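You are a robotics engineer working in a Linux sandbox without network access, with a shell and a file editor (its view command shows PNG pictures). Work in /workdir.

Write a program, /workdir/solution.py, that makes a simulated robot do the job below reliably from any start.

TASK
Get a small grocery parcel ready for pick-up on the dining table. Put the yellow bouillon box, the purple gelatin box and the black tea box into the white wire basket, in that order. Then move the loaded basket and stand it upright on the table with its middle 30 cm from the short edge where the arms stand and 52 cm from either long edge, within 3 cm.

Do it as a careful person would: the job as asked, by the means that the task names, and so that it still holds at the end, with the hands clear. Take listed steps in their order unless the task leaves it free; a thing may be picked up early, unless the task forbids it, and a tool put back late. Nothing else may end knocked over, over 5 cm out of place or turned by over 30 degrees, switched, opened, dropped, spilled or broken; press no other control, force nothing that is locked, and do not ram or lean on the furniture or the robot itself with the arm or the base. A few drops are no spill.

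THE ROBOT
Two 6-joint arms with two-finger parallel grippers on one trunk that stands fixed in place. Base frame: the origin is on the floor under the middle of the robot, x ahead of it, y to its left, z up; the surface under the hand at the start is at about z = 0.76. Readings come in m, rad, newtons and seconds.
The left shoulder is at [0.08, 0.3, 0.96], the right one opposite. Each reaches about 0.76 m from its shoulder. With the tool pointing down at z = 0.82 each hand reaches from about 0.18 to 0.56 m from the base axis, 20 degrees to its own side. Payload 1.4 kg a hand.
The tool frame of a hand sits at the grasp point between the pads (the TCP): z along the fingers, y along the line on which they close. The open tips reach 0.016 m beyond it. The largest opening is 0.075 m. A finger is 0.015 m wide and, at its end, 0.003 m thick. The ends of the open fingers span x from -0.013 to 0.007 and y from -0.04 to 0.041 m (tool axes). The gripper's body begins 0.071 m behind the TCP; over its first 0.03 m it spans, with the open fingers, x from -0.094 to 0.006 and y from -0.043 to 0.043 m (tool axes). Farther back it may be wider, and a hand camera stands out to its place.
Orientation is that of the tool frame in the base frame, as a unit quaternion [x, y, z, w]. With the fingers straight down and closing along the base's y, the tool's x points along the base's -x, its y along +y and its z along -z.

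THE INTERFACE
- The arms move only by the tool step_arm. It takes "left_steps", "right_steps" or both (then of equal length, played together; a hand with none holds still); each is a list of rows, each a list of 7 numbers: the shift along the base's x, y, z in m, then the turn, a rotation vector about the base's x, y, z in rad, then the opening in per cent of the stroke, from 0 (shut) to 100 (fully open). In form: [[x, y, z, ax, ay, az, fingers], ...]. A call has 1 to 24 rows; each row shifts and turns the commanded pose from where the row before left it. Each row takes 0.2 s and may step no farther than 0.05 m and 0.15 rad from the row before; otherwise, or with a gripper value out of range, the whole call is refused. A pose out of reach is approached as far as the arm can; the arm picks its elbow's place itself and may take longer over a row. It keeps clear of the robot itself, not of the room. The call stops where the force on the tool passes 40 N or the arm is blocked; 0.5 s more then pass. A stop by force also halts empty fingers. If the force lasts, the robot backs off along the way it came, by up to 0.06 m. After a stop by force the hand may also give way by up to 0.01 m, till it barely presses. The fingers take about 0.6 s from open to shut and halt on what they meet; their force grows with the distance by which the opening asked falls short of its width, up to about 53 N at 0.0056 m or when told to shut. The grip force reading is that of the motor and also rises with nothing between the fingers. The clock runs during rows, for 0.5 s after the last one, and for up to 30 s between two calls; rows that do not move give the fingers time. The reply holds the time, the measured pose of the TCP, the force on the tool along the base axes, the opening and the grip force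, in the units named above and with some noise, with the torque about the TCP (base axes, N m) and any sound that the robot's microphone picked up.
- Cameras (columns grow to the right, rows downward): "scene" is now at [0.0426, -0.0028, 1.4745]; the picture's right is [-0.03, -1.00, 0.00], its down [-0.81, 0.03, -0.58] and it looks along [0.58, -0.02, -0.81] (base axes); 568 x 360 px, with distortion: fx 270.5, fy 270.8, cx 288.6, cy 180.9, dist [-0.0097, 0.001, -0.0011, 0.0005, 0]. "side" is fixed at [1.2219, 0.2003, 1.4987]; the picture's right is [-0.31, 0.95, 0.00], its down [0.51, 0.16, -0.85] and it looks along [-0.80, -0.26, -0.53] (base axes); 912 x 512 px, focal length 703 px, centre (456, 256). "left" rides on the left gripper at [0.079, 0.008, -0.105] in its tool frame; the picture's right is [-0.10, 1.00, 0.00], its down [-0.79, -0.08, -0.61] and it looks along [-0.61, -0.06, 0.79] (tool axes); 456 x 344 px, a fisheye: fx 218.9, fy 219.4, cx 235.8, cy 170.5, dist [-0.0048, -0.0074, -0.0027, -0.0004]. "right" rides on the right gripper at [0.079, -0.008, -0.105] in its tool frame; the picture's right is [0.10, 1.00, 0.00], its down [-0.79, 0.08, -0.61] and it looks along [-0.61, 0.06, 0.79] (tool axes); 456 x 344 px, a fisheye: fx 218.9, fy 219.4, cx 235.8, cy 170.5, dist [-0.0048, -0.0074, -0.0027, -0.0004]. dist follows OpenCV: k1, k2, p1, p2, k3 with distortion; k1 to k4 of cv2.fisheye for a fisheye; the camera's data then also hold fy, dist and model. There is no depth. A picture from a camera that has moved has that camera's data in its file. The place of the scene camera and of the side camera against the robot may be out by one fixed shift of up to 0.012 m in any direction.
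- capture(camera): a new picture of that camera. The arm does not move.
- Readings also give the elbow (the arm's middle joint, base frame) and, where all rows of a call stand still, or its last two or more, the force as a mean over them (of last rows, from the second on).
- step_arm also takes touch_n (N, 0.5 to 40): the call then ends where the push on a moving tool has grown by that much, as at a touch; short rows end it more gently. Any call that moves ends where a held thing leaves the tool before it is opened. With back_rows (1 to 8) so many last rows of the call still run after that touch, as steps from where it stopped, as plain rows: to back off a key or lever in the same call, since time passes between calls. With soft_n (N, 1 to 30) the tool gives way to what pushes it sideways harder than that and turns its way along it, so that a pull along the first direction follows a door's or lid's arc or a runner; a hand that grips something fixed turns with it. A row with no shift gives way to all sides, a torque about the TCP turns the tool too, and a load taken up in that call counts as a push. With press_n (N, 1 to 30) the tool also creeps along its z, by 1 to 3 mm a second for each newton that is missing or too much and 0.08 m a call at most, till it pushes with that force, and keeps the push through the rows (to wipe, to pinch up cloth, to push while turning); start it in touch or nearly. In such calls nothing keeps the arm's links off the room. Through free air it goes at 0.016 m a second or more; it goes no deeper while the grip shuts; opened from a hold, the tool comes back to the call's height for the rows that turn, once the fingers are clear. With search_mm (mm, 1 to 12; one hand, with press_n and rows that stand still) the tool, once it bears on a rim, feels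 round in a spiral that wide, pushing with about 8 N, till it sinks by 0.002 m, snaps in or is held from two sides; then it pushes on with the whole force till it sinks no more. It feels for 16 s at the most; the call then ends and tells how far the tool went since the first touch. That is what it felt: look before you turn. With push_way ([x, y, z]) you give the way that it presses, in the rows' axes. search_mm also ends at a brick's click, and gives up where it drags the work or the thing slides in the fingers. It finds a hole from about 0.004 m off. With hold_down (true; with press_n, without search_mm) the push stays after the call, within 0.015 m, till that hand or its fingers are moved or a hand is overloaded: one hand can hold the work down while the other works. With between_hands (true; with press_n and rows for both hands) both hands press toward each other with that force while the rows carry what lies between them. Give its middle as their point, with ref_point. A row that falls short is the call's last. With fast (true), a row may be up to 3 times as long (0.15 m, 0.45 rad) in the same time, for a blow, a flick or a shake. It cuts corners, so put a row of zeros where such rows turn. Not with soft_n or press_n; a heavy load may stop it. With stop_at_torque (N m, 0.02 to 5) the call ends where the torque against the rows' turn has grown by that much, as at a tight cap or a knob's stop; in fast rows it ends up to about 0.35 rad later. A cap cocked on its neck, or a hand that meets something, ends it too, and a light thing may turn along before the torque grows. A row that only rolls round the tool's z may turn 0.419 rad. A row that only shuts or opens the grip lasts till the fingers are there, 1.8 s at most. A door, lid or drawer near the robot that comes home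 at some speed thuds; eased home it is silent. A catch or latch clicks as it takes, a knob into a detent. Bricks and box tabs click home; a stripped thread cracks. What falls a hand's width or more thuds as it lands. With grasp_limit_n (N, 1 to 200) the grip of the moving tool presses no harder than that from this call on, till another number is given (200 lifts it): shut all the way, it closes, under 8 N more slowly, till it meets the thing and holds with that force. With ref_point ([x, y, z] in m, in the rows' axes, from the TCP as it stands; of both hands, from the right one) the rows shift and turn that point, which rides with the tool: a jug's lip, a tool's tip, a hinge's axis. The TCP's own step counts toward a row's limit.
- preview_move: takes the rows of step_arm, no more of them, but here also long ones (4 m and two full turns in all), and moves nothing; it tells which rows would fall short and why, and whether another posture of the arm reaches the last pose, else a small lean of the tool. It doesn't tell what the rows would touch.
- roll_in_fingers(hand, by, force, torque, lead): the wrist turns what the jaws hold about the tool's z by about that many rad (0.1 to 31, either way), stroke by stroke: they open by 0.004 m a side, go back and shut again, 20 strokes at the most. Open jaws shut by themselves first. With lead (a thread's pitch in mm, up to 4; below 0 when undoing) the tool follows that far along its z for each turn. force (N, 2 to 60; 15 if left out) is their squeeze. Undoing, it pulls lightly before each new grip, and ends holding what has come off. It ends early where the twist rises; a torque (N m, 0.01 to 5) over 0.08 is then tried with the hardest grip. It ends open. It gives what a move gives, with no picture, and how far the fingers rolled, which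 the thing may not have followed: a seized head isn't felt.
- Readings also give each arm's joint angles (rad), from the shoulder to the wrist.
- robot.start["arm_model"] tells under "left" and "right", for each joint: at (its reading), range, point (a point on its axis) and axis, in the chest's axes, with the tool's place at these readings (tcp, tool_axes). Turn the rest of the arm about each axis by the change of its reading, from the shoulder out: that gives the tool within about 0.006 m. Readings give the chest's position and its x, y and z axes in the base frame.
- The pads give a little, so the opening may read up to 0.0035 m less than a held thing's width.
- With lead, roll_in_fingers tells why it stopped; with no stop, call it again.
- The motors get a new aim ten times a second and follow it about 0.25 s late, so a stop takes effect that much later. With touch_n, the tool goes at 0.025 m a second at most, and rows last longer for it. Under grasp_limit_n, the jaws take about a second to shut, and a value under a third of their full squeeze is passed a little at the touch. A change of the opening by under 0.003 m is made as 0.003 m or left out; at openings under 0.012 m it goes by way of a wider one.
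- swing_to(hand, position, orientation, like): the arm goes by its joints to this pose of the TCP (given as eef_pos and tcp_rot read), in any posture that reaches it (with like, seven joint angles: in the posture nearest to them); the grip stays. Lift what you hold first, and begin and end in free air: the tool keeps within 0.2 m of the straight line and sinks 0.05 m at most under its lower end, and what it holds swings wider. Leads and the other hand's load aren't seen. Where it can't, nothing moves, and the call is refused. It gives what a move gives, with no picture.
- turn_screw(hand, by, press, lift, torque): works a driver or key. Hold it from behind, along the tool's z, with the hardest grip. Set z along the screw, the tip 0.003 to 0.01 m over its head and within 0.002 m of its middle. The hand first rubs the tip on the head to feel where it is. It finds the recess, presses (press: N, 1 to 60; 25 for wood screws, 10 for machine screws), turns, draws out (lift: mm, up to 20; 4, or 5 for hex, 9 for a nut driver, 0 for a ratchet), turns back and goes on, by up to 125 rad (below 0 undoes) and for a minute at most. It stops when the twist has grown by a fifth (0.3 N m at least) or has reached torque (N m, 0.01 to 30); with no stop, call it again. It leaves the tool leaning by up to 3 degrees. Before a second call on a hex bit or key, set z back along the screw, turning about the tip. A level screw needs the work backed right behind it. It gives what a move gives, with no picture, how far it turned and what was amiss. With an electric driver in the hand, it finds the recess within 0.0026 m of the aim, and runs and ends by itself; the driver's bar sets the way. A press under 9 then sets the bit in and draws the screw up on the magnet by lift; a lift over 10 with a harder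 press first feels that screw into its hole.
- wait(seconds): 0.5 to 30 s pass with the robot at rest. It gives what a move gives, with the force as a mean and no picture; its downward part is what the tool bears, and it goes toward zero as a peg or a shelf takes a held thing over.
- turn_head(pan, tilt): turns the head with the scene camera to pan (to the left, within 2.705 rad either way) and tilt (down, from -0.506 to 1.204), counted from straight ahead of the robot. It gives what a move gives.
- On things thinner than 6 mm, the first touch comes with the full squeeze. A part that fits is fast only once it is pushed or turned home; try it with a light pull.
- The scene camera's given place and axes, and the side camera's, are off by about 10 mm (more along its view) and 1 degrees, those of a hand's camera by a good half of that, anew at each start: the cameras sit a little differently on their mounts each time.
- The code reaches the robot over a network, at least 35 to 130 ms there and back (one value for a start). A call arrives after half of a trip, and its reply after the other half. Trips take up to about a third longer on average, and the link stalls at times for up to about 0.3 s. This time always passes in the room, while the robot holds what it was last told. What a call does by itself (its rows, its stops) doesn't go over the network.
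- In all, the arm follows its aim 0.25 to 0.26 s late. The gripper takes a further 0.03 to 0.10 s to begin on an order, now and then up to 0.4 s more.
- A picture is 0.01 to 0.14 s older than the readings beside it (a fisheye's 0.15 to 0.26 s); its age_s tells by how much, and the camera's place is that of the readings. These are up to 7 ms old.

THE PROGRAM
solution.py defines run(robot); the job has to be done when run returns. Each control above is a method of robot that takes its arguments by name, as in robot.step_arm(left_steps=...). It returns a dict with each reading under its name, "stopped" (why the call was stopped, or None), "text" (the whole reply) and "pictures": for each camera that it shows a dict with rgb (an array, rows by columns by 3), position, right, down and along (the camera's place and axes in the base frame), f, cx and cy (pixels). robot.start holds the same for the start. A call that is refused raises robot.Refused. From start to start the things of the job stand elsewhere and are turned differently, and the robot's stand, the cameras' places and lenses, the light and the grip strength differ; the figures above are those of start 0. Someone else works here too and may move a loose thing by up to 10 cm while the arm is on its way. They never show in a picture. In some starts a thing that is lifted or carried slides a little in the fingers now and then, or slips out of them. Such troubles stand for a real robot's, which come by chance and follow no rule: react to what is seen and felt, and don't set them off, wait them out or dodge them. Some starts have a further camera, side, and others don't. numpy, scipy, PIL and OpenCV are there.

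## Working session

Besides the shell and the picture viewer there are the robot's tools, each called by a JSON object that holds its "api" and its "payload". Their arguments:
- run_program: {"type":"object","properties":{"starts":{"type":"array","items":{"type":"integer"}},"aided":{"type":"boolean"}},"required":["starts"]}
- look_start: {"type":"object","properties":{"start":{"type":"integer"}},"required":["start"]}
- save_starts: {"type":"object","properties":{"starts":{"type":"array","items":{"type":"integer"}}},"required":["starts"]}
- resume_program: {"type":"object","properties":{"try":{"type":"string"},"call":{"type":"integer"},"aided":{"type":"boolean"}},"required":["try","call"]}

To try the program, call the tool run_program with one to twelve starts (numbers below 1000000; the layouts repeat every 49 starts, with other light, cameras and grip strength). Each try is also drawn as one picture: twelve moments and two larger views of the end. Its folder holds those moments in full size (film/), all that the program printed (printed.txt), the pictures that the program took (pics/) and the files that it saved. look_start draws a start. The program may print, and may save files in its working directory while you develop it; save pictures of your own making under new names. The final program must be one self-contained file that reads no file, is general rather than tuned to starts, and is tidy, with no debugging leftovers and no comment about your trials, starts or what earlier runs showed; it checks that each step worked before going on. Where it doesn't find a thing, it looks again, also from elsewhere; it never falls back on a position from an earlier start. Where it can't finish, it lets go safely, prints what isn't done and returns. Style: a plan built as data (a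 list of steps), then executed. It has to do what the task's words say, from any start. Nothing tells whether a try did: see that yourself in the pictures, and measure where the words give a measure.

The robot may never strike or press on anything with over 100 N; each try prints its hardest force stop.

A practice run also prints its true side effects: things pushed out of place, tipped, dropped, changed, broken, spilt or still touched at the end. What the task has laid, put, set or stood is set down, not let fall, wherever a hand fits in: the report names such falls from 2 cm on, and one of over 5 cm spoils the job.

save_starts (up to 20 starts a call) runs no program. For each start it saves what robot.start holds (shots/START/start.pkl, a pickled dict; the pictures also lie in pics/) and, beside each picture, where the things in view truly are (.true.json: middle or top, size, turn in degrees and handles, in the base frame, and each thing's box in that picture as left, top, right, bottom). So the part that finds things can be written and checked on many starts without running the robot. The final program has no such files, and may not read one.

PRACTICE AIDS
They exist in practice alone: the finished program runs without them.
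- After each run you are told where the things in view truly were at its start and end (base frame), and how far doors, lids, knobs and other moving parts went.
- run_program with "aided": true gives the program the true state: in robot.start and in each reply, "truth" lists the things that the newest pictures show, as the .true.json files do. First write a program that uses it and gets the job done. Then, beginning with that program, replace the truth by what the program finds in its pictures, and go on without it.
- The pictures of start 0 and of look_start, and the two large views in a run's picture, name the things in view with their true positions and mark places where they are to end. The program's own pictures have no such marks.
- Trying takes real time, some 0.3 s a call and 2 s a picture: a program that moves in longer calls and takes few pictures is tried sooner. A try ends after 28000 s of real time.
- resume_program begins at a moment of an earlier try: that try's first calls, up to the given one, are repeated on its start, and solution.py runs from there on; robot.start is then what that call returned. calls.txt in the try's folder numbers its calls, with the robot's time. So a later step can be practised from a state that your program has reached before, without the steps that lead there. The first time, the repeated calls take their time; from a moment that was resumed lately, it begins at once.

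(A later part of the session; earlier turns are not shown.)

{"api": "run_program", "payload": {"starts": [0,7,41,12,9,6,32,3,5,8,11,14], "aided": true}}

```text
start 0: the program ran to its end; ended at 482 s after 293 calls; force stops 0; side effects: none; picture: runs/015_start0/film.png
truly, at the start (base frame, m): bouillon box middle [0.525, 0.343, 0.796], turned -93.0 degrees; chest basket top [0.501, 0.083, 0.766], turned 0.0 degrees; box of gelatin middle [0.461, -0.387, 0.797], turned 25.0 degrees; box of black tea middle [0.694, -0.309, 0.797], turned 40.0 degrees; freezer basket middle [0.501, 0.083, 0.845], turned 0.0 degrees; dining table top [1.36, -0.07, 0.76], turned -90.0 degrees
truly, at the end (base frame, m): bouillon box middle [0.677, 0.029, 0.802], turned 61.0 degrees; chest basket top [0.641, -0.068, 0.766], turned 2.0 degrees; box of gelatin middle [0.607, -0.028, 0.803], turned 91.0 degrees; box of black tea middle [0.639, -0.148, 0.803], turned -61.0 degrees; freezer basket middle [0.641, -0.068, 0.845], turned 2.0 degrees; dining table top [1.36, -0.07, 0.76], turned -90.0 degrees
Done: the three boxes are in the basket, and it stands at the pick-up place.
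293 table (0.643,-0.067,0.760,0) basket (0.642,-0.067,0.760,2) packed ['bou', 'gel', 'tea'] cpu 61

start 7: the program crashed; ended at 741 s after 380 calls; force stops 0; side effects: none; picture: runs/015_start7/film.png
truly, at the start (base frame, m): bouillon box middle [0.569, 0.4, 0.796], turned 124.0 degrees; chest basket top [0.482, -0.047, 0.766], turned 0.0 degrees; box of gelatin middle [0.524, -0.358, 0.797], turned 30.0 degrees; box of black tea middle [0.737, -0.205, 0.797], turned -107.0 degrees; freezer basket middle [0.482, -0.047, 0.845], turned 0.0 degrees
truly, at the end (base frame, m): bouillon box middle [0.542, 0.179, 0.802], turned -131.0 degrees; chest basket top [0.521, 0.064, 0.766], turned 5.0 degrees; box of gelatin middle [0.493, 0.101, 0.803], turned 115.0 degrees; box of black tea middle [0.712, -0.216, 0.797], turned -111.0 degrees; freezer basket middle [0.521, 0.064, 0.845], turned 5.0 degrees; dining table top [1.41, -0.07, 0.76], turned -90.0 degrees
", line 1707, in pack
    self.survey()
    ~~~~~~~~~~~^^
  File "solution.py", line 1698, in survey
    self.locate(name)
    ~~~~~~~~~~~^^^^^^
  File "solution.py", line 1680, in locate
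    view = self.look_at(world.boxes[name].middle if name in world.boxes else lookouts.pop(0))[0]
           ~~~~~~~~~~~~^^^^^^^^^^^^^^^^^^^^^^^^^^^^^^^^^^^^^^^^^^^^^^^^^^^^^^^^^^^^^^^^^^^^^^
  File "solution.py", line 1623, in look_at
    return self.world.look(hand)
           ~~~~~~~~~~~~~~~^^^^^^
  File "solution.py", line 1987, in f
    r=old(s,*a,**k)
  File "solution.py", line 1490, in look
    view = self.rig.picture(camera)
  File "solution.py", line 1427, in picture
    picture = self.robot.capture(camera=camera)["pictures"][camera]
              ~~~~~~~~~~~~~~~~~~^^^^^^^^^^^^^^^
  File "solution.py", line 1970, in f
    r=getattr(s.r,name)(**k); s.log.append((name,k,r))
           ~~~~~~~~~~~~^^
    nap()
    ~~~^^
       ~~~~~~~~~~~~~^^^^^^^^^^^^^^^^^^^^
KeyboardInterrupt

During handling of the above exception, another exception occurred:

Traceback (most recent call last):
  File "solution.py", line 2031, in run
    return _run(robot)
  File "solution.py", line 2013, in run
    try: _plain(spy)
         ~~~~~~^^^^^
  File "solution.py", line 1959, in run
    perform(job, step)
    ~~~~~~~^^^^^^^^^^^
  File "solution.py", line 1943, in perform
    if step.action(job, *step.arguments):
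       ~~~~~~~~~~~^^^^^^^^^^^^^^^^^^^^^^
  File "solution.py", line 1891, in withdraw
    return max(map(self.rig.miss, SIDE)) < 0.03
           ~~~^^^^^^^^^^^^^^^^^^^^^^^^^^
  File "solution.py", line 1356, in miss
    return norm((self.tool(hand) - self.aimed_tool(hand))[:3, 3])
                 ~~~~~~~~~^^^^^^
  File "solution.py", line 1346, in tool
    return self.arms[hand].tool(self.joints(hand))
                                ~~~~~~~~~~~^^^^^^
  File "solution.py", line 1343, in joints
    return np.delete(self.reading[f"{hand}_joint angles"], 2)
                     ~~~~~~~~~~~~^^^^^^^^^^^^^^^^^^^^^^^^
KeyError: 'left_joint angles'

start 41: the program did not end by itself; ended at 725 s after 361 calls; force stops 0; side effects: none; picture: runs/015_start41/film.png
truly, at the start (base frame, m): bouillon box middle [0.485, 0.169, 0.796], turned 49.0 degrees; chest basket top [0.579, -0.201, 0.766], turned 0.0 degrees; box of gelatin middle [0.432, -0.488, 0.797], turned 7.0 degrees; box of black tea middle [0.737, -0.403, 0.797], turned 94.0 degrees; freezer basket middle [0.579, -0.201, 0.845], turned 0.0 degrees
truly, at the end (base frame, m): bouillon box middle [0.539, 0.034, 0.802], turned 79.0 degrees; chest basket top [0.502, -0.021, 0.766], turned 1.0 degrees; box of gelatin middle [0.472, 0.064, 0.803], turned 83.0 degrees; box of black tea middle [0.509, -0.412, 0.797], turned 86.0 degrees; freezer basket middle [0.502, -0.021, 0.845], turned 1.0 degrees; dining table top [1.41, -0.02, 0.76], turned -90.0 degrees
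the tea box in the basket: things are not seen where they were
WATCHDOG 121.192058021 2400.6222985409986

start 12: the program ran to its end; ended at 409 s after 237 calls; force stops 0; side effects: none; picture: runs/015_start12/film.png
truly, at the start (base frame, m): bouillon box middle [0.757, 0.31, 0.796], turned -24.0 degrees; chest basket top [0.555, 0.101, 0.766], turned -45.0 degrees; box of gelatin middle [0.329, -0.241, 0.797], turned -136.0 degrees; box of black tea middle [0.535, -0.271, 0.797], turned 1.0 degrees; freezer basket middle [0.555, 0.101, 0.845], turned -45.0 degrees; dining table top [1.089, -0.693, 0.76], turned -135.0 degrees
truly, at the end (base frame, m): bouillon box middle [0.672, -0.122, 0.802], turned 36.0 degrees; chest basket top [0.58, -0.187, 0.766], turned -29.0 degrees; box of gelatin middle [0.572, -0.278, 0.803], turned -5.0 degrees; box of black tea middle [0.575, -0.176, 0.803], turned 86.0 degrees; freezer basket middle [0.58, -0.187, 0.845], turned -29.0 degrees; dining table top [1.089, -0.693, 0.76], turned -135.0 degrees
the tea box in the basket: things are not seen where they were
Done: the three boxes are in the basket, and it stands at the pick-up place.
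237 table (0.579,-0.187,0.760,-45) basket (0.583,-0.186,0.760,-29) packed ['bou', 'tea', 'gel'] cpu 65

start 9: the program did not end by itself; ended at 725 s after 362 calls; force stops 0; side effects: none; picture: runs/015_start9/film.png
truly, at the start (base frame, m): bouillon box middle [0.437, 0.442, 0.796], turned -158.0 degrees; chest basket top [0.5, 0.127, 0.766], turned 0.0 degrees; box of gelatin middle [0.574, -0.163, 0.797], turned -88.0 degrees; box of black tea middle [0.708, -0.039, 0.797], turned 112.0 degrees; freezer basket middle [0.5, 0.127, 0.845], turned 0.0 degrees
truly, at the end (base frame, m): bouillon box middle [0.449, 0.085, 0.802], turned 90.0 degrees; chest basket top [0.456, 0.194, 0.766], turned -3.0 degrees; box of gelatin middle [0.497, 0.185, 0.803], turned -130.0 degrees; box of black tea middle [0.651, -0.068, 0.792], turned 113.0 degrees; freezer basket middle [0.456, 0.194, 0.845], turned -3.0 degrees; dining table top [1.36, -0.02, 0.76], turned -90.0 degrees
WATCHDOG 126.165425606 2400.6487118399964

start 6: the program did not end by itself; ended at 734 s after 340 calls; force stops 0; side effects: none; picture: runs/015_start6/film.png
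truly, at the start (base frame, m): bouillon box middle [0.554, 0.115, 0.796], turned 60.0 degrees; chest basket top [0.515, -0.207, 0.766], turned 0.0 degrees; box of gelatin middle [0.501, -0.472, 0.797], turned 161.0 degrees; box of black tea middle [0.678, -0.378, 0.797], turned 105.0 degrees; freezer basket middle [0.515, -0.207, 0.845], turned 0.0 degrees; dining table top [1.41, -0.02, 0.76], turned -90.0 degrees
truly, at the end (base frame, m): bouillon box middle [0.519, 0.11, 0.802], turned 89.0 degrees; chest basket top [0.504, 0.013, 0.766], turned -2.0 degrees; box of gelatin middle [0.466, -0.098, 0.803], turned 178.0 degrees; box of black tea middle [0.681, -0.379, 0.797], turned 105.0 degrees; freezer basket middle [0.504, 0.013, 0.845], turned -2.0 degrees; dining table top [1.41, -0.02, 0.76], turned -90.0 degrees
the bouillon box in the basket: things are not seen where they were
WATCHDOG 139.964182233 2400.6621729409962

start 32: the program ran to its end; ended at 577 s after 338 calls; force stops 0; side effects: none; picture: runs/015_start32/film.png
truly, at the start (base frame, m): bouillon box middle [0.404, 0.292, 0.796], turned 50.0 degrees; chest basket top [0.601, 0.001, 0.766], turned 0.0 degrees; box of gelatin middle [0.466, -0.132, 0.797], turned -95.0 degrees; box of black tea middle [0.523, -0.392, 0.797], turned 125.0 degrees; freezer basket middle [0.601, 0.001, 0.845], turned 0.0 degrees
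truly, at the end (base frame, m): bouillon box middle [0.647, -0.174, 0.802], turned -68.0 degrees; chest basket top [0.644, -0.073, 0.766], turned 1.0 degrees; box of gelatin middle [0.682, -0.086, 0.803], turned 47.0 degrees; box of black tea middle [0.637, 0.01, 0.803], turned 70.0 degrees; freezer basket middle [0.644, -0.073, 0.845], turned 1.0 degrees; dining table top [1.36, -0.07, 0.76], turned -90.0 degrees
the bouillon box in the basket: things are not seen where they were
the tea box in the basket: things are not seen where they were
Done: the three boxes are in the basket, and it stands at the pick-up place.
338 table (0.644,-0.072,0.760,0) basket (0.644,-0.074,0.760,1) packed ['bou', 'tea', 'gel'] cpu 61

start 3: the program ran to its end; ended at 425 s after 214 calls; force stops 0; side effects: none; picture: runs/015_start3/film.png
truly, at the start (base frame, m): bouillon box middle [0.406, 0.417, 0.796], turned -144.0 degrees; chest basket top [0.47, 0.025, 0.766], turned 0.0 degrees; box of gelatin middle [0.452, -0.301, 0.797], turned -69.0 degrees; box of black tea middle [0.592, -0.327, 0.797], turned -50.0 degrees; freezer basket middle [0.47, 0.025, 0.845], turned 0.0 degrees; dining table top [1.36, -0.02, 0.76], turned -90.0 degrees
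truly, at the end (base frame, m): bouillon box middle [0.677, 0.077, 0.802], turned 57.0 degrees; chest basket top [0.642, -0.021, 0.766], turned 0.0 degrees; box of gelatin middle [0.609, 0.008, 0.803], turned -70.0 degrees; box of black tea middle [0.63, -0.102, 0.803], turned -73.0 degrees; freezer basket middle [0.642, -0.021, 0.845], turned 0.0 degrees; dining table top [1.36, -0.02, 0.76], turned -90.0 degrees
Done: the three boxes are in the basket, and it stands at the pick-up place.
214 table (0.644,-0.023,0.760,-0) basket (0.643,-0.022,0.760,-0) packed ['bou', 'gel', 'tea'] cpu 92

start 5: the program ran to its end; ended at 477 s after 265 calls; force stops 0; side effects: none; picture: runs/015_start5/film.png
truly, at the start (base frame, m): bouillon box middle [0.45, 0.224, 0.796], turned 83.0 degrees; chest basket top [0.516, -0.031, 0.766], turned 0.0 degrees; box of gelatin middle [0.487, -0.295, 0.797], turned -81.0 degrees; box of black tea middle [0.707, -0.341, 0.797], turned 132.0 degrees; freezer basket middle [0.516, -0.031, 0.845], turned 0.0 degrees
truly, at the end (base frame, m): bouillon box middle [0.749, 0.007, 0.778], turned -95.0 degrees; chest basket top [0.694, -0.029, 0.766], turned 0.0 degrees; box of gelatin middle [0.675, 0.043, 0.803], turned -80.0 degrees; box of black tea middle [0.709, -0.124, 0.803], turned 121.0 degrees; freezer basket middle [0.694, -0.029, 0.845], turned 0.0 degrees; dining table top [1.41, -0.02, 0.76], turned -90.0 degrees
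76   ! heard: thud
the bouillon box in the basket: stopped in row 7 (left hand): the held thing left the tool; the commanded pose is now the measured one
Done: the three boxes are in the basket, and it stands at the pick-up place.
265 table (0.694,-0.024,0.760,-0) basket (0.696,-0.027,0.760,0) packed ['bou', 'gel', 'tea'] cpu 65

start 8: the program ran to its end; ended at 385 s after 221 calls; force stops 0; side effects: none; picture: runs/015_start8/film.png
truly, at the start (base frame, m): bouillon box middle [0.53, 0.434, 0.796], turned -112.0 degrees; chest basket top [0.565, 0.047, 0.766], turned 0.0 degrees; box of gelatin middle [0.342, -0.237, 0.797], turned -111.0 degrees; box of black tea middle [0.518, -0.358, 0.797], turned -127.0 degrees; freezer basket middle [0.565, 0.047, 0.845], turned 0.0 degrees; dining table top [1.31, -0.02, 0.76], turned -90.0 degrees
truly, at the end (base frame, m): bouillon box middle [0.609, -0.136, 0.802], turned 121.0 degrees; chest basket top [0.594, -0.021, 0.766], turned 0.0 degrees; box of gelatin middle [0.625, -0.063, 0.803], turned -55.0 degrees; box of black tea middle [0.616, 0.064, 0.803], turned -114.0 degrees; freezer basket middle [0.594, -0.021, 0.845], turned 0.0 degrees; dining table top [1.31, -0.02, 0.76], turned -90.0 degrees
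Done: the three boxes are in the basket, and it stands at the pick-up place.
221 table (0.596,-0.019,0.760,0) basket (0.597,-0.020,0.760,-0) packed ['bou', 'tea', 'gel'] cpu 40

start 11: the program ran to its end; ended at 418 s after 246 calls; force stops 0; side effects: none; picture: runs/015_start11/film.png
truly, at the start (base frame, m): bouillon box middle [0.456, 0.417, 0.796], turned 148.0 degrees; chest basket top [0.586, 0.142, 0.766], turned 0.0 degrees; box of gelatin middle [0.446, -0.378, 0.797], turned -103.0 degrees; box of black tea middle [0.6, -0.26, 0.797], turned 71.0 degrees; freezer basket middle [0.586, 0.142, 0.845], turned 0.0 degrees; dining table top [1.36, 0.03, 0.76], turned -90.0 degrees
truly, at the end (base frame, m): bouillon box middle [0.683, -0.015, 0.802], turned 120.0 degrees; chest basket top [0.646, 0.032, 0.766], turned -2.0 degrees; box of gelatin middle [0.615, -0.069, 0.803], turned 5.0 degrees; box of black tea middle [0.657, 0.119, 0.803], turned 63.0 degrees; freezer basket middle [0.646, 0.032, 0.845], turned -2.0 degrees; dining table top [1.36, 0.03, 0.76], turned -90.0 degrees
Done: the three boxes are in the basket, and it stands at the pick-up place.
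246 table (0.643,0.027,0.760,-0) basket (0.645,0.031,0.760,-2) packed ['bou', 'gel', 'tea'] cpu 55

start 14: the program did not end by itself; ended at 742 s after 349 calls; force stops 0; side effects: none; picture: runs/015_start14/film.png
truly, at the start (base frame, m): bouillon box middle [0.52, 0.107, 0.796], turned -171.0 degrees; chest basket top [0.426, -0.169, 0.766], turned 0.0 degrees; box of gelatin middle [0.399, -0.46, 0.797], turned 96.0 degrees; box of black tea middle [0.682, -0.421, 0.797], turned -96.0 degrees; freezer basket middle [0.426, -0.169, 0.845], turned 0.0 degrees
truly, at the end (base frame, m): bouillon box middle [0.487, -0.103, 0.802], turned 95.0 degrees; chest basket top [0.46, 0.002, 0.766], turned -3.0 degrees; box of gelatin middle [0.428, -0.037, 0.803], turned -108.0 degrees; box of black tea middle [0.63, -0.415, 0.792], turned -97.0 degrees; freezer basket middle [0.46, 0.002, 0.845], turned -3.0 degrees; dining table top [1.36, -0.02, 0.76], turned -90.0 degrees
the bouillon box in the basket: the tea box is nowhere to be seen
WATCHDOG 143.817757656 2400.6534732169966
```

```bash
cd /workdir; for s in 7 41 9 6 14; do echo "== $s"; grep 'TRANSFER\|CARRY\|DRAG\|TROUBLE\|SLID\|NEWPUT\|SEARCH\|FAIL' runs/015_start$s/notes.txt | cut -c1-165 | head -30; done
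```

```text
== 7
44   SEARCH scene bou (0.571,0.398,0.796,124) [0.085 0.024 0.072] true(0.569,0.4,0.796,124) t0
46   SEARCH scene gel (0.527,-0.359,0.797,29) [0.085 0.03  0.075] true(0.524,-0.358,0.797,30) t0
49   SEARCH scene tea (0.739,-0.205,0.797,73) [0.12  0.065 0.075] true(0.737,-0.205,0.797,-107) t0
54 TRANSFER bou left c5.8 tilt 18 askew [ 2. -0.  1.] (0.512,0.065,0.802,-136)
96 TRANSFER gel right c5.6 tilt 48 askew [ 0. -0.  0.] (0.458,-0.007,0.803,110)
139   sight right tea  q0.18 l0.44 s0.40 v0.83 exp (0.739,-0.203,0.797,74) got (0.738,-0.205,0.796,73)  true(0.737,-0.205,0.797,-107) t0 FAIL
139   SEARCH right tea none  true(0.737,-0.205,0.797,-107) t0
142   SEARCH left tea none  true(0.737,-0.205,0.797,-107) t0
145   SEARCH right tea (0.737,-0.206,0.797,71) [0.12  0.065 0.075] true(0.737,-0.205,0.797,-107) t0
147 CARRY (0.482,-0.049,0.760,0) (0.521,0.062,0.760,5) [0.1, 0.1]
188 DRAG tea right [-0.139 -0.049 -0.   ] tilt 48
210   sight scene tea  q0.03 l0.14 s0.21 v0.99 exp (0.600,-0.256,0.797,73) got (0.599,-0.220,0.796,43)  true(0.732,-0.207,0.797,-108) t0 FAIL
210   SEARCH scene tea (0.733,-0.208,0.797,73) [0.12  0.065 0.075] true(0.732,-0.207,0.797,-108) t0
214 DRAG tea right [-0.139 -0.048 -0.   ] tilt 45
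236   sight scene tea  q0.04 l0.21 s0.20 v0.82 exp (0.595,-0.257,0.797,72) got (0.629,-0.180,0.797,72)  true(0.727,-0.21,0.797,-108) t0 FAIL
236   SEARCH scene tea (0.728,-0.210,0.797,72) [0.12  0.065 0.075] true(0.727,-0.21,0.797,-108) t0
240 DRAG tea right [-0.142 -0.041 -0.   ] tilt 42
257   sight scene tea  q0.03 l0.19 s0.15 v1.00 exp (0.587,-0.255,0.797,72) got (0.647,-0.222,0.799,53)  true(0.722,-0.212,0.797,-109) t0 FAIL
257   SEARCH scene tea (0.723,-0.212,0.797,71) [0.12  0.065 0.075] true(0.722,-0.212,0.797,-109) t0
261 DRAG tea right [-0.14  -0.046 -0.   ] tilt 43
283   sight scene tea  q0.04 l0.15 s0.25 v1.00 exp (0.584,-0.260,0.797,71) got (0.618,-0.255,0.802,44)  true(0.722,-0.213,0.797,-109) t0 FAIL
283   SEARCH scene tea (0.723,-0.213,0.797,71) [0.12  0.065 0.075] true(0.722,-0.213,0.797,-109) t0
287 DRAG tea right [-0.129 -0.027 -0.   ] tilt 46
308   sight scene tea  q0.04 l0.21 s0.17 v0.98 exp (0.594,-0.241,0.797,71) got (0.645,-0.216,0.798,66)  true(0.716,-0.214,0.797,-110) t0 FAIL
308   SEARCH scene tea (0.718,-0.215,0.797,71) [0.12  0.065 0.075] true(0.716,-0.214,0.797,-110) t0
312 DRAG tea right [-0.126 -0.028 -0.   ] tilt 50
333   sight scene tea  q0.03 l0.19 s0.15 v0.86 exp (0.592,-0.242,0.797,70) got (0.618,-0.184,0.798,70)  true(0.716,-0.214,0.797,-110) t0 FAIL
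333   SEARCH scene tea (0.717,-0.215,0.797,70) [0.12  0.065 0.075] true(0.716,-0.214,0.797,-110) t0
337 DRAG tea right [-0.14 -0.03 -0.  ] tilt 45
355   sight scene tea  q0.02 l0.18 s0.14 v0.86 exp (0.578,-0.247,0.797,70) got (0.613,-0.183,0.798,68)  true(0.712,-0.216,0.797,-111) t0 FAIL
== 41
43   SEARCH scene bou (0.487,0.173,0.796,49) [0.085 0.024 0.072] true(0.485,0.169,0.796,49) t0
45   SEARCH scene gel (0.436,-0.487,0.797,10) [0.085 0.03  0.075] true(0.432,-0.488,0.797,7) t0
48   sight right gel  q0.20 l0.33 s0.60 v1.00 exp (0.436,-0.487,0.797,10) got (0.436,-0.491,0.791,7)  true(0.432,-0.488,0.797,7) t0 FAIL
48   SEARCH right gel (0.436,-0.491,0.797,7) [0.085 0.03  0.075] true(0.432,-0.488,0.797,7) t0
50   SEARCH scene tea (0.739,-0.401,0.797,95) [0.12  0.065 0.075] true(0.737,-0.403,0.797,94) t0
55 TRANSFER bou right c7.3 tilt 53 askew [ 0. -0.  0.] (0.616,-0.143,0.802,78)
63   sight right bou  q-0.00 l-0.54 s0.00 v0.54 exp (0.485,0.170,0.796,49) got (6.362,6.597,2.737,136)  true(0.485,0.169,0.796,49) t0 FAIL
104 TRANSFER gel right c5.0 tilt 26 askew [0. 0. 0.] (0.550,-0.113,0.803,82)
140 CARRY (0.581,-0.199,0.760,0) (0.503,-0.017,0.760,1) [0.1, 0.2]
184 DRAG tea right [-0.142  0.001 -0.   ] tilt 44
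194   sight right tea  q0.12 l0.19 s0.67 v0.99 exp (0.742,-0.401,0.797,95) got (0.741,-0.403,0.795,95)  true(0.737,-0.403,0.797,94) t0 FAIL
194 TROUBLE things are not seen where they were
201 DRAG tea right [-0.144 -0.004 -0.   ] tilt 44
219   sight scene tea  q0.01 l0.19 s0.10 v1.00 exp (0.596,-0.409,0.797,94) got (0.613,-0.446,0.798,90)  true(0.684,-0.404,0.792,87) t90 FAIL
219   SEARCH scene tea (0.686,-0.403,0.792,-92) [0.12  0.075 0.065] true(0.684,-0.404,0.792,87) t90
223 DRAG tea right [-0.149 -0.008 -0.   ] tilt 44
244   sight scene tea  q0.01 l0.20 s0.06 v1.00 exp (0.538,-0.413,0.792,-92) got (0.486,-0.410,0.793,-83)  true(0.687,-0.405,0.792,87) t90 FAIL
244   SEARCH scene tea (0.688,-0.404,0.792,-92) [0.12  0.075 0.065] true(0.687,-0.405,0.792,87) t90
248 DRAG tea right [-0.149  0.012 -0.   ] tilt 44
268   sight scene tea  q0.06 l0.28 s0.21 v1.00 exp (0.541,-0.395,0.792,-92) got (0.454,-0.383,0.794,-90)  true(0.688,-0.405,0.792,87) t90 FAIL
268   SEARCH scene tea (0.690,-0.404,0.792,-92) [0.12  0.075 0.065] true(0.688,-0.405,0.792,87) t90
272 DRAG tea right [-0.149  0.001 -0.   ] tilt 49
291   sight scene tea  q0.02 l0.19 s0.12 v1.00 exp (0.542,-0.405,0.792,-93) got (0.500,-0.403,0.794,-47)  true(0.688,-0.405,0.792,87) t90 FAIL
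291   SEARCH scene tea (0.691,-0.404,0.792,-92) [0.12  0.075 0.065] true(0.688,-0.405,0.792,87) t90
295 DRAG tea right [-0.149  0.013 -0.   ] tilt 49
314   sight scene tea  q0.00 l0.06 s0.07 v1.00 exp (0.542,-0.391,0.792,-91) got (0.563,-0.422,0.793,-106)  true(0.63,-0.402,0.797,86) t180 FAIL
314   SEARCH scene tea (0.542,-0.391,0.792,-91) [0.12  0.075 0.065] true(0.63,-0.402,0.797,86) t180
316   sight right tea  q0.10 l0.39 s0.25 v1.00 exp (0.542,-0.391,0.792,-91) got (0.570,-0.388,0.794,-94)  true(0.63,-0.402,0.797,86) t180 FAIL
316   SEARCH right tea (0.633,-0.401,0.797,86) [0.12  0.065 0.075] true(0.63,-0.402,0.797,86) t180
320 DRAG tea right [-0.144  0.016 -0.   ] tilt 46
== 9
43   SEARCH scene bou (0.436,0.441,0.796,21) [0.085 0.024 0.072] true(0.437,0.442,0.796,-158) t0
45   SEARCH scene gel (0.576,-0.165,0.797,92) [0.085 0.03  0.075] true(0.574,-0.163,0.797,-88) t0
48   SEARCH scene tea (0.710,-0.040,0.797,113) [0.12  0.065 0.075] true(0.708,-0.039,0.797,112) t0
53 TRANSFER bou left c7.8 tilt 36 askew [ 0. -0.  0.] (0.495,0.018,0.802,-87)
90 TRANSFER gel right c7.8 tilt 56 askew [ 4. -0.  6.] (0.532,0.117,0.803,58)
118 SLID
118 NEWPUT [0.41401305] (0.532,0.117,0.803,58) (0.534,0.118,0.803,53)
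137 CARRY (0.499,0.126,0.760,0) (0.455,0.194,0.760,-2) [0.1, 0.0]
178 DRAG tea right [-0.096 -0.096 -0.   ] tilt 48
197   sight scene tea  q0.02 l0.17 s0.13 v1.00 exp (0.612,-0.134,0.797,112) got (0.611,-0.064,0.797,113)  true(0.705,-0.041,0.797,112) t0 FAIL
197   SEARCH scene tea (0.708,-0.042,0.797,113) [0.12  0.065 0.075] true(0.705,-0.041,0.797,112) t0
201 DRAG tea right [-0.087 -0.048 -0.   ] tilt 47
218   sight scene tea  q0.05 l0.30 s0.16 v1.00 exp (0.620,-0.088,0.797,111) got (0.654,-0.052,0.798,96)  true(0.703,-0.042,0.797,112) t0 FAIL
218   SEARCH scene tea (0.705,-0.043,0.797,112) [0.12  0.065 0.075] true(0.703,-0.042,0.797,112) t0
222 DRAG tea right [-0.11  -0.059 -0.   ] tilt 49
243   sight scene tea  q0.02 l0.17 s0.14 v1.00 exp (0.593,-0.100,0.797,112) got (0.605,-0.062,0.798,112)  true(0.701,-0.043,0.797,112) t0 FAIL
243   SEARCH scene tea (0.703,-0.044,0.797,112) [0.12  0.065 0.075] true(0.701,-0.043,0.797,112) t0
247 DRAG tea right [-0.079 -0.123 -0.   ] tilt 48
267   sight scene tea  q0.01 l0.11 s0.08 v1.00 exp (0.624,-0.164,0.797,112) got (0.647,-0.126,0.798,74)  true(0.699,-0.048,0.797,111) t0 FAIL
267   SEARCH scene tea (0.700,-0.049,0.797,110) [0.12  0.065 0.075] true(0.699,-0.048,0.797,111) t0
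271 DRAG tea right [-0.129 -0.064 -0.   ] tilt 47
292   sight scene tea  q0.04 l0.22 s0.17 v1.00 exp (0.572,-0.110,0.797,111) got (0.609,-0.060,0.798,118)  true(0.65,-0.068,0.792,113) t90 FAIL
292   SEARCH scene tea (0.652,-0.069,0.792,-67) [0.12  0.075 0.065] true(0.65,-0.068,0.792,113) t90
296 DRAG tea right [-0.131 -0.072 -0.   ] tilt 45
316   sight scene tea  q0.00 l0.00 s0.00 v0.00 exp (0.520,-0.139,0.792,-67) got (2.630,1.366,-6.686,-63)  true(0.651,-0.068,0.792,113) t90 FAIL
316   SEARCH scene tea (0.653,-0.069,0.792,-67) [0.12  0.075 0.065] true(0.651,-0.068,0.792,113) t90
320 DRAG tea right [-0.139 -0.052 -0.   ] tilt 50
341   sight scene tea  q0.01 l0.10 s0.08 v1.00 exp (0.513,-0.121,0.792,-68) got (0.483,-0.085,0.794,-103)  true(0.651,-0.068,0.792,113) t90 FAIL
341   SEARCH scene tea (0.653,-0.069,0.792,-67) [0.12  0.075 0.065] true(0.651,-0.068,0.792,113) t90
345 DRAG tea right [-0.136 -0.061 -0.   ] tilt 46
== 6
51   SEARCH scene bou (0.553,0.115,0.796,59) [0.085 0.024 0.072] true(0.554,0.115,0.796,60) t0
53   SEARCH scene gel (0.503,-0.474,0.797,161) [0.085 0.03  0.075] true(0.501,-0.472,0.797,161) t0
56   SEARCH scene tea (0.679,-0.379,0.797,106) [0.12  0.065 0.075] true(0.678,-0.378,0.797,105) t0
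61 TRANSFER bou right c7.5 tilt 52 askew [ 5.  0. 13.] (0.546,-0.109,0.802,60)
69   sight right bou  q-0.00 l-0.56 s0.00 v0.54 exp (0.550,0.114,0.796,59) got (6.412,6.443,3.122,138)  true(0.554,0.115,0.796,60) t0 FAIL
69   sight scene bou  q0.10 l0.29 s0.71 v0.23 exp (0.550,0.114,0.796,59) got (0.555,0.114,0.796,60)  true(0.554,0.115,0.796,60) t0 FAIL
69 TROUBLE things are not seen where they were
77 TRANSFER bou right c8.9 tilt 52 askew [17. -0.  8.] (0.527,-0.106,0.802,91)
85   sight right bou  q-0.00 l-0.56 s0.00 v0.54 exp (0.555,0.115,0.796,59) got (6.707,6.187,3.030,134)  true(0.554,0.115,0.796,60) t0 FAIL
119 CARRY (0.515,-0.209,0.760,0) (0.504,0.014,0.760,-2) [0.0, 0.1]
154   sight scene tea  q0.17 l0.54 s0.32 v1.00 exp (0.679,-0.379,0.797,105) got (0.677,-0.370,0.796,106)  true(0.678,-0.378,0.797,105) t0 FAIL
154   SEARCH scene tea (0.679,-0.379,0.797,105) [0.12  0.065 0.075] true(0.678,-0.378,0.797,105) t0
158 TRANSFER gel right c8.2 tilt 10 askew [-0.  0.  0.] (0.466,-0.099,0.803,178)
195   sight scene tea  q0.17 l0.54 s0.31 v1.00 exp (0.682,-0.377,0.797,106) got (0.677,-0.369,0.796,107)  true(0.678,-0.378,0.797,105) t0 FAIL
195   SEARCH scene tea (0.682,-0.377,0.797,106) [0.12  0.065 0.075] true(0.678,-0.378,0.797,105) t0
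199   sight right tea  q0.18 l0.40 s0.45 v0.99 exp (0.680,-0.377,0.797,105) got (0.682,-0.380,0.793,105)  true(0.678,-0.378,0.797,105) t0 FAIL
199   SEARCH right tea none  true(0.678,-0.378,0.797,105) t0
202   SEARCH left tea (0.674,-0.380,0.797,104) [0.12  0.065 0.075] true(0.678,-0.378,0.797,105) t0
205 DRAG tea right [-0.149 -0.011 -0.   ] tilt 45
226   sight scene tea  q-0.00 l-0.01 s0.15 v1.00 exp (0.532,-0.388,0.797,105) got (0.537,-0.407,0.798,104)  true(0.679,-0.378,0.797,105) t0 FAIL
226   SEARCH scene tea (0.532,-0.388,0.797,105) [0.12  0.065 0.075] true(0.679,-0.378,0.797,105) t0
228   sight right tea  q0.01 l0.09 s0.12 v0.98 exp (0.532,-0.388,0.797,105) got (0.458,-0.402,0.796,90)  true(0.679,-0.378,0.797,105) t0 FAIL
228   SEARCH right tea none  true(0.679,-0.378,0.797,105) t0
231   SEARCH left tea (0.582,-0.503,0.797,105) [0.12  0.065 0.075] true(0.679,-0.378,0.797,105) t0
234   sight right tea  q0.01 l0.08 s0.12 v1.00 exp (0.582,-0.503,0.797,105) got (0.608,-0.523,0.796,142)  true(0.679,-0.378,0.797,105) t0 FAIL
234   SEARCH right tea (0.678,-0.380,0.797,105) [0.12  0.065 0.075] true(0.679,-0.378,0.797,105) t0
238 DRAG tea right [-0.15  -0.006 -0.   ] tilt 48
259   sight scene tea  q-0.00 l-0.04 s0.14 v1.00 exp (0.535,-0.385,0.797,103) got (0.534,-0.387,0.798,96)  true(0.68,-0.378,0.797,105) t0 FAIL
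259   SEARCH scene tea (0.535,-0.385,0.797,103) [0.12  0.065 0.075] true(0.68,-0.378,0.797,105) t0
261   sight right tea  q-0.00 l-0.02 s0.06 v1.00 exp (0.535,-0.385,0.797,103) got (0.532,-0.384,0.796,96)  true(0.68,-0.378,0.797,105) t0 FAIL
== 14
43   SEARCH scene bou (0.518,0.107,0.796,10) [0.085 0.024 0.072] true(0.52,0.107,0.796,-171) t0
45   SEARCH scene gel (0.401,-0.460,0.797,100) [0.085 0.03  0.075] true(0.399,-0.46,0.797,96) t0
48   SEARCH scene tea (0.686,-0.419,0.797,85) [0.12  0.065 0.075] true(0.682,-0.421,0.797,-96) t0
50   sight right tea  q0.11 l0.26 s0.43 v1.00 exp (0.686,-0.419,0.797,85) got (0.690,-0.420,0.795,83)  true(0.682,-0.421,0.797,-96) t0 FAIL
50   SEARCH right tea none  true(0.682,-0.421,0.797,-96) t0
53   SEARCH left tea none  true(0.682,-0.421,0.797,-96) t0
56   SEARCH right tea (0.515,0.343,0.792,12) [0.12  0.075 0.065] true(0.682,-0.421,0.797,-96) t0
59   sight left tea  q0.01 l0.24 s0.08 v1.00 exp (0.515,0.343,0.792,12) got (0.494,0.390,0.795,34)  true(0.682,-0.421,0.797,-96) t0 FAIL
59   SEARCH left tea none  true(0.682,-0.421,0.797,-96) t0
61   SEARCH left tea (0.325,0.225,0.797,90) [0.12  0.065 0.075] true(0.682,-0.421,0.797,-96) t0
63   sight left tea  q0.04 l0.21 s0.19 v1.00 exp (0.325,0.225,0.797,90) got (0.312,0.215,0.804,90)  true(0.682,-0.421,0.797,-96) t0 FAIL
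63   SEARCH left tea (0.658,-0.396,0.797,83) [0.12  0.065 0.075] true(0.682,-0.421,0.797,-96) t0
66   sight right tea  q0.02 l0.12 s0.20 v1.00 exp (0.658,-0.396,0.797,83) got (0.656,-0.395,0.803,86)  true(0.682,-0.421,0.797,-96) t0 FAIL
66   SEARCH right tea none  true(0.682,-0.421,0.797,-96) t0
69   SEARCH left tea (0.684,-0.423,0.797,84) [0.12  0.065 0.075] true(0.682,-0.421,0.797,-96) t0
72   sight right tea  q0.11 l0.27 s0.40 v1.00 exp (0.684,-0.423,0.797,84) got (0.688,-0.420,0.796,83)  true(0.682,-0.421,0.797,-96) t0 FAIL
72   SEARCH right tea none  true(0.682,-0.421,0.797,-96) t0
74   SEARCH right tea (0.595,-0.212,0.797,90) [0.12  0.065 0.075] true(0.682,-0.421,0.797,-96) t0
76   sight right tea  q0.01 l0.22 s0.10 v0.78 exp (0.595,-0.212,0.797,90) got (0.599,-0.213,0.794,91)  true(0.682,-0.421,0.797,-96) t0 FAIL
76   SEARCH right tea none  true(0.682,-0.421,0.797,-96) t0
76 TROUBLE the tea box is nowhere to be seen
79   SEARCH scene tea (0.686,-0.418,0.797,85) [0.12  0.065 0.075] true(0.682,-0.421,0.797,-96) t0
84 TRANSFER bou right c5.4 tilt 57 askew [0. 0. 0.] (0.454,-0.275,0.802,-81)
92   sight right bou  q-0.00 l-0.56 s0.00 v0.54 exp (0.517,0.109,0.796,9) got (8.698,2.613,3.441,108)  true(0.52,0.107,0.796,-171) t0 FAIL
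126 TRANSFER gel right c4.3 tilt 22 askew [0. 0. 0.] (0.394,-0.208,0.803,-105)
169 CARRY (0.426,-0.169,0.760,0) (0.458,0.002,0.760,-2) [0.0, 0.1]
207 DRAG tea right [-0.147  0.019 -0.   ] tilt 47
226   sight scene tea  q0.02 l0.18 s0.12 v1.00 exp (0.540,-0.403,0.797,84) got (0.587,-0.442,0.799,53)  true(0.682,-0.421,0.797,-97) t0 FAIL
226   SEARCH scene tea (0.686,-0.418,0.797,85) [0.12  0.065 0.075] true(0.682,-0.421,0.797,-97) t0
230 DRAG tea right [-0.148  0.017 -0.   ] tilt 50
```

```bash
cd /workdir; for s in 0 12 32 3 5 8 11; do echo "== $s"; grep 'TRANSFER\|CARRY\|DRAG\|TROUBLE\|SLID\|NEWPUT\|FAIL' runs/015_start$s/notes.txt | cut -c1-150 | head -20; done
```

```text
== 0
49   sight right tea  q0.04 l0.25 s0.17 v1.00 exp (0.619,-0.252,0.797,41) got (0.661,-0.281,0.788,8)  true(0.694,-0.309,0.797,40) t0 FAIL
54 TRANSFER bou left c6.7 tilt 27 askew [ 0. -0.  0.] (0.539,0.179,0.802,-121)
100 TRANSFER gel right c6.2 tilt 58 askew [ 0. -0. -0.] (0.468,0.125,0.803,89)
138 CARRY (0.501,0.084,0.760,0) (0.470,0.009,0.760,2) [0.1, 0.0]
175 TRANSFER tea right c3.0 detour tilt 56 askew [0. 0. 0.] (0.494,-0.444,0.797,-85)
217 TRANSFER tea right c1.7 tilt 18 askew [0. 0. 0.] (0.475,-0.073,0.803,-61)
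254 CARRY (0.475,0.009,0.760,2) (0.643,-0.067,0.760,2) [0.1, 0.2]
== 12
52 TRANSFER bou left c7.2 tilt 57 askew [ 0.  0. -0.] (0.658,0.141,0.802,-160)
68 SLID
68 NEWPUT [0.05364261] (0.661,0.142,0.802,-161) (0.661,0.142,0.802,-160)
73 SLID
73 NEWPUT [0.05743473] (0.662,0.142,0.802,-161) (0.662,0.143,0.802,-161)
92 TRANSFER gel right c3.2 tilt 24 askew [ 0. -0.  0.] (0.523,0.022,0.803,155)
105 SLID
105 NEWPUT [1.53742396] (0.521,0.022,0.803,155) (0.521,0.021,0.803,155)
110 SLID
110 NEWPUT [2.06246756] (0.524,0.021,0.803,155) (0.524,0.020,0.803,159)
133 TRANSFER tea right c1.2 tilt 54 askew [ 0. -0.  0.] (0.551,0.112,0.803,72)
143   sight right tea  q0.04 l0.13 s0.32 v0.97 exp (0.536,-0.271,0.797,1) got (0.536,-0.236,0.794,7)  true(0.51,-0.206,0.797,0) t0 FAIL
143 TROUBLE things are not seen where they were
146   sight scene tea  q0.02 l0.12 s0.18 v1.00 exp (0.536,-0.271,0.797,1) got (0.537,-0.292,0.798,-0)  true(0.51,-0.206,0.797,0) t0 FAIL
148   sight right tea  q-0.01 l-0.03 s0.50 v0.80 exp (0.536,-0.271,0.797,1) got (0.538,-0.271,0.789,-1)  true(0.51,-0.206,0.797,0) t0 FAIL
152 TRANSFER tea right c1.3 tilt 43 askew [0. 0. 0.] (0.554,0.117,0.803,65)
181 SLID
181 NEWPUT [0.34853532] (0.555,0.117,0.803,65) (0.554,0.116,0.803,70)
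199 CARRY (0.558,0.102,0.760,-45) (0.579,-0.187,0.760,-30) [1.7, 0.0]
== 32
52 TRANSFER bou right c15.3 tilt 61 askew [0. 0. 0.] (0.634,0.112,0.802,54)
60   sight right bou  q-0.00 l-0.56 s0.00 v0.54 exp (0.402,0.292,0.796,50) got (5.939,6.500,4.102,136)  true(0.404,0.292,0.796,50) t0 FAIL
64 TROUBLE things are not seen where they were
72 TRANSFER bou left c14.2 tilt 60 askew [-12.  -0.  20.] (0.602,-0.104,0.802,-69)
78   sight left bou  q0.04 l0.46 s0.85 v0.06 exp (0.398,0.290,0.796,50) got (0.402,0.292,0.795,50)  true(0.404,0.292,0.796,50) t0 FAIL
116 CARRY (0.601,0.001,0.760,-0) (0.582,0.183,0.760,1) [0.1, 0.1]
157 TRANSFER gel left c7.8 tilt 61 askew [-11.  -0.  -6.] (0.622,0.172,0.803,-133)
165   sight left gel  q-0.00 l-0.35 s0.00 v0.60 exp (0.462,-0.133,0.797,86) got (0.262,-8.618,3.648,1)  true(0.466,-0.132,0.797,-95) t0 FAIL
191   sight left gel  q-0.04 l-0.05 s0.88 v0.66 exp (0.622,0.172,0.803,-133) got (0.624,0.170,0.801,-135)  true(0.622,0.17,0.803,47) t0 FAIL
198 TRANSFER tea right c0.1 detour tilt 18 askew [-0. -0.  0.] (0.465,-0.144,0.797,132)
206   sight right tea  q0.00 l0.01 s0.12 v1.00 exp (0.529,-0.395,0.797,125) got (0.522,-0.391,0.805,122)  true(0.45,-0.437,0.797,125) t0 FAIL
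206 TROUBLE things are not seen where they were
209   sight scene tea  q0.07 l0.21 s0.34 v1.00 exp (0.529,-0.395,0.797,125) got (0.479,-0.412,0.798,134)  true(0.45,-0.437,0.797,125) t0 FAIL
213 TRANSFER tea right c0.1 detour tilt 0 askew [ 0. -0. -0.] (0.457,-0.119,0.797,-65)
226   sight right tea held q0.11 l0.19 s0.56 v0.96 exp (0.451,-0.443,0.796,125) got (0.454,-0.443,0.795,125)  true(0.452,-0.436,0.798,125) t0 FAIL
228   sight right tea held q0.10 l0.20 s0.51 v0.96 exp (0.449,-0.442,0.836,125) got (0.451,-0.442,0.835,125)  true(0.449,-0.435,0.837,125) t1 FAIL
232 SLID
232 NEWPUT [31.23513269] (0.460,-0.118,0.797,-65) (0.470,-0.134,0.797,-68)
238 SLID
238 NEWPUT [31.99345] (0.459,-0.119,0.797,-65) (0.437,-0.135,0.797,-75)
== 3
49   sight right tea  q0.02 l0.11 s0.15 v0.97 exp (0.507,-0.191,0.820,-111) got (0.504,-0.196,0.819,-170)  true(0.592,-0.327,0.797,-50) t0 FAIL
54 TRANSFER bou left c2.2 tilt 15 askew [ 0. -0.  0.] (0.509,0.122,0.802,-123)
94   sight scene tea  q0.06 l0.13 s0.50 v1.00 exp (0.591,-0.330,0.797,131) got (0.594,-0.328,0.795,130)  true(0.592,-0.327,0.797,-50) t0 FAIL
98   sight scene tea  q0.07 l0.13 s0.51 v1.00 exp (0.593,-0.327,0.797,130) got (0.594,-0.328,0.795,130)  true(0.592,-0.327,0.797,-50) t0 FAIL
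102 TRANSFER gel right c2.3 tilt 13 askew [-0. -0.  0.] (0.434,0.062,0.803,114)
117 SLID
117 NEWPUT [0.37627575] (0.435,0.063,0.803,114) (0.434,0.059,0.803,111)
137   sight scene tea  q0.08 l0.16 s0.51 v1.00 exp (0.592,-0.326,0.797,130) got (0.594,-0.328,0.795,130)  true(0.592,-0.327,0.797,-50) t0 FAIL
141   sight scene tea  q0.08 l0.16 s0.50 v1.00 exp (0.593,-0.328,0.797,130) got (0.594,-0.328,0.795,130)  true(0.592,-0.327,0.797,-50) t0 FAIL
145 TRANSFER tea right c1.9 tilt 25 askew [ 0.  0. -0.] (0.458,-0.063,0.803,107)
180 CARRY (0.472,0.024,0.760,-0) (0.644,-0.023,0.760,-0) [0.2, 0.2]
== 5
53 TRANSFER bou left c7.4 tilt 25 askew [ 0. -0.  0.] (0.560,0.082,0.802,-134)
76 TROUBLE stopped in row 7 (left hand): the held thing left the tool; the commanded pose is now the measured one
113   sight scene bou  q0.13 l0.37 s0.38 v1.00 exp (0.528,0.065,0.802,-127) got (0.570,0.008,0.803,-124)  true(0.564,0.004,0.778,-94) t90 FAIL
115   sight left bou  q0.17 l0.37 s0.47 v0.98 exp (0.564,0.006,0.778,86) got (0.571,-0.000,0.771,84)  true(0.564,0.004,0.778,-94) t90 FAIL
119   sight left bou  q0.14 l0.26 s0.53 v0.96 exp (0.568,0.003,0.778,86) got (0.567,0.005,0.777,85)  true(0.564,0.004,0.778,-94) t90 FAIL
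136 TRANSFER gel right c4.9 tilt 28 askew [0. 0. 0.] (0.489,0.041,0.803,100)
180 TRANSFER tea right c5.1 detour tilt 62 askew [0. 0. 0.] (0.477,-0.395,0.797,83)
205 SLID
205 NEWPUT [20.26277142] (0.477,-0.395,0.797,83) (0.523,-0.125,0.803,121)
227 CARRY (0.511,-0.029,0.760,1) (0.694,-0.024,0.760,1) [0.3, 0.3]
== 8
52 TRANSFER bou left c7.5 tilt 50 askew [ 0. -0.  0.] (0.582,-0.067,0.802,-59)
93 TRANSFER gel left c4.8 tilt 47 askew [-0. -0. -0.] (0.596,0.008,0.803,126)
145 TRANSFER tea right c2.7 tilt 56 askew [ 0. -0.  0.] (0.586,0.136,0.803,65)
184 CARRY (0.568,0.048,0.760,0) (0.596,-0.019,0.760,0) [0.1, 0.1]
== 11
50 CARRY (0.586,0.141,0.760,-0) (0.460,-0.012,0.760,-3) [0.1, 0.1]
90 TRANSFER bou left c3.9 tilt 56 askew [-0.  0. -0.] (0.503,-0.064,0.802,117)
112 SLID
112 NEWPUT [0.08269934] (0.501,-0.063,0.802,117) (0.501,-0.063,0.802,119)
130 TRANSFER gel right c2.7 tilt 7 askew [ 0.  0. -0.] (0.427,-0.115,0.803,-176)
167 TRANSFER tea right c0.8 tilt 56 askew [0. 0. 0.] (0.476,0.073,0.803,63)
209 CARRY (0.464,-0.015,0.760,-3) (0.643,0.027,0.760,-3) [0.2, 0.1]
```

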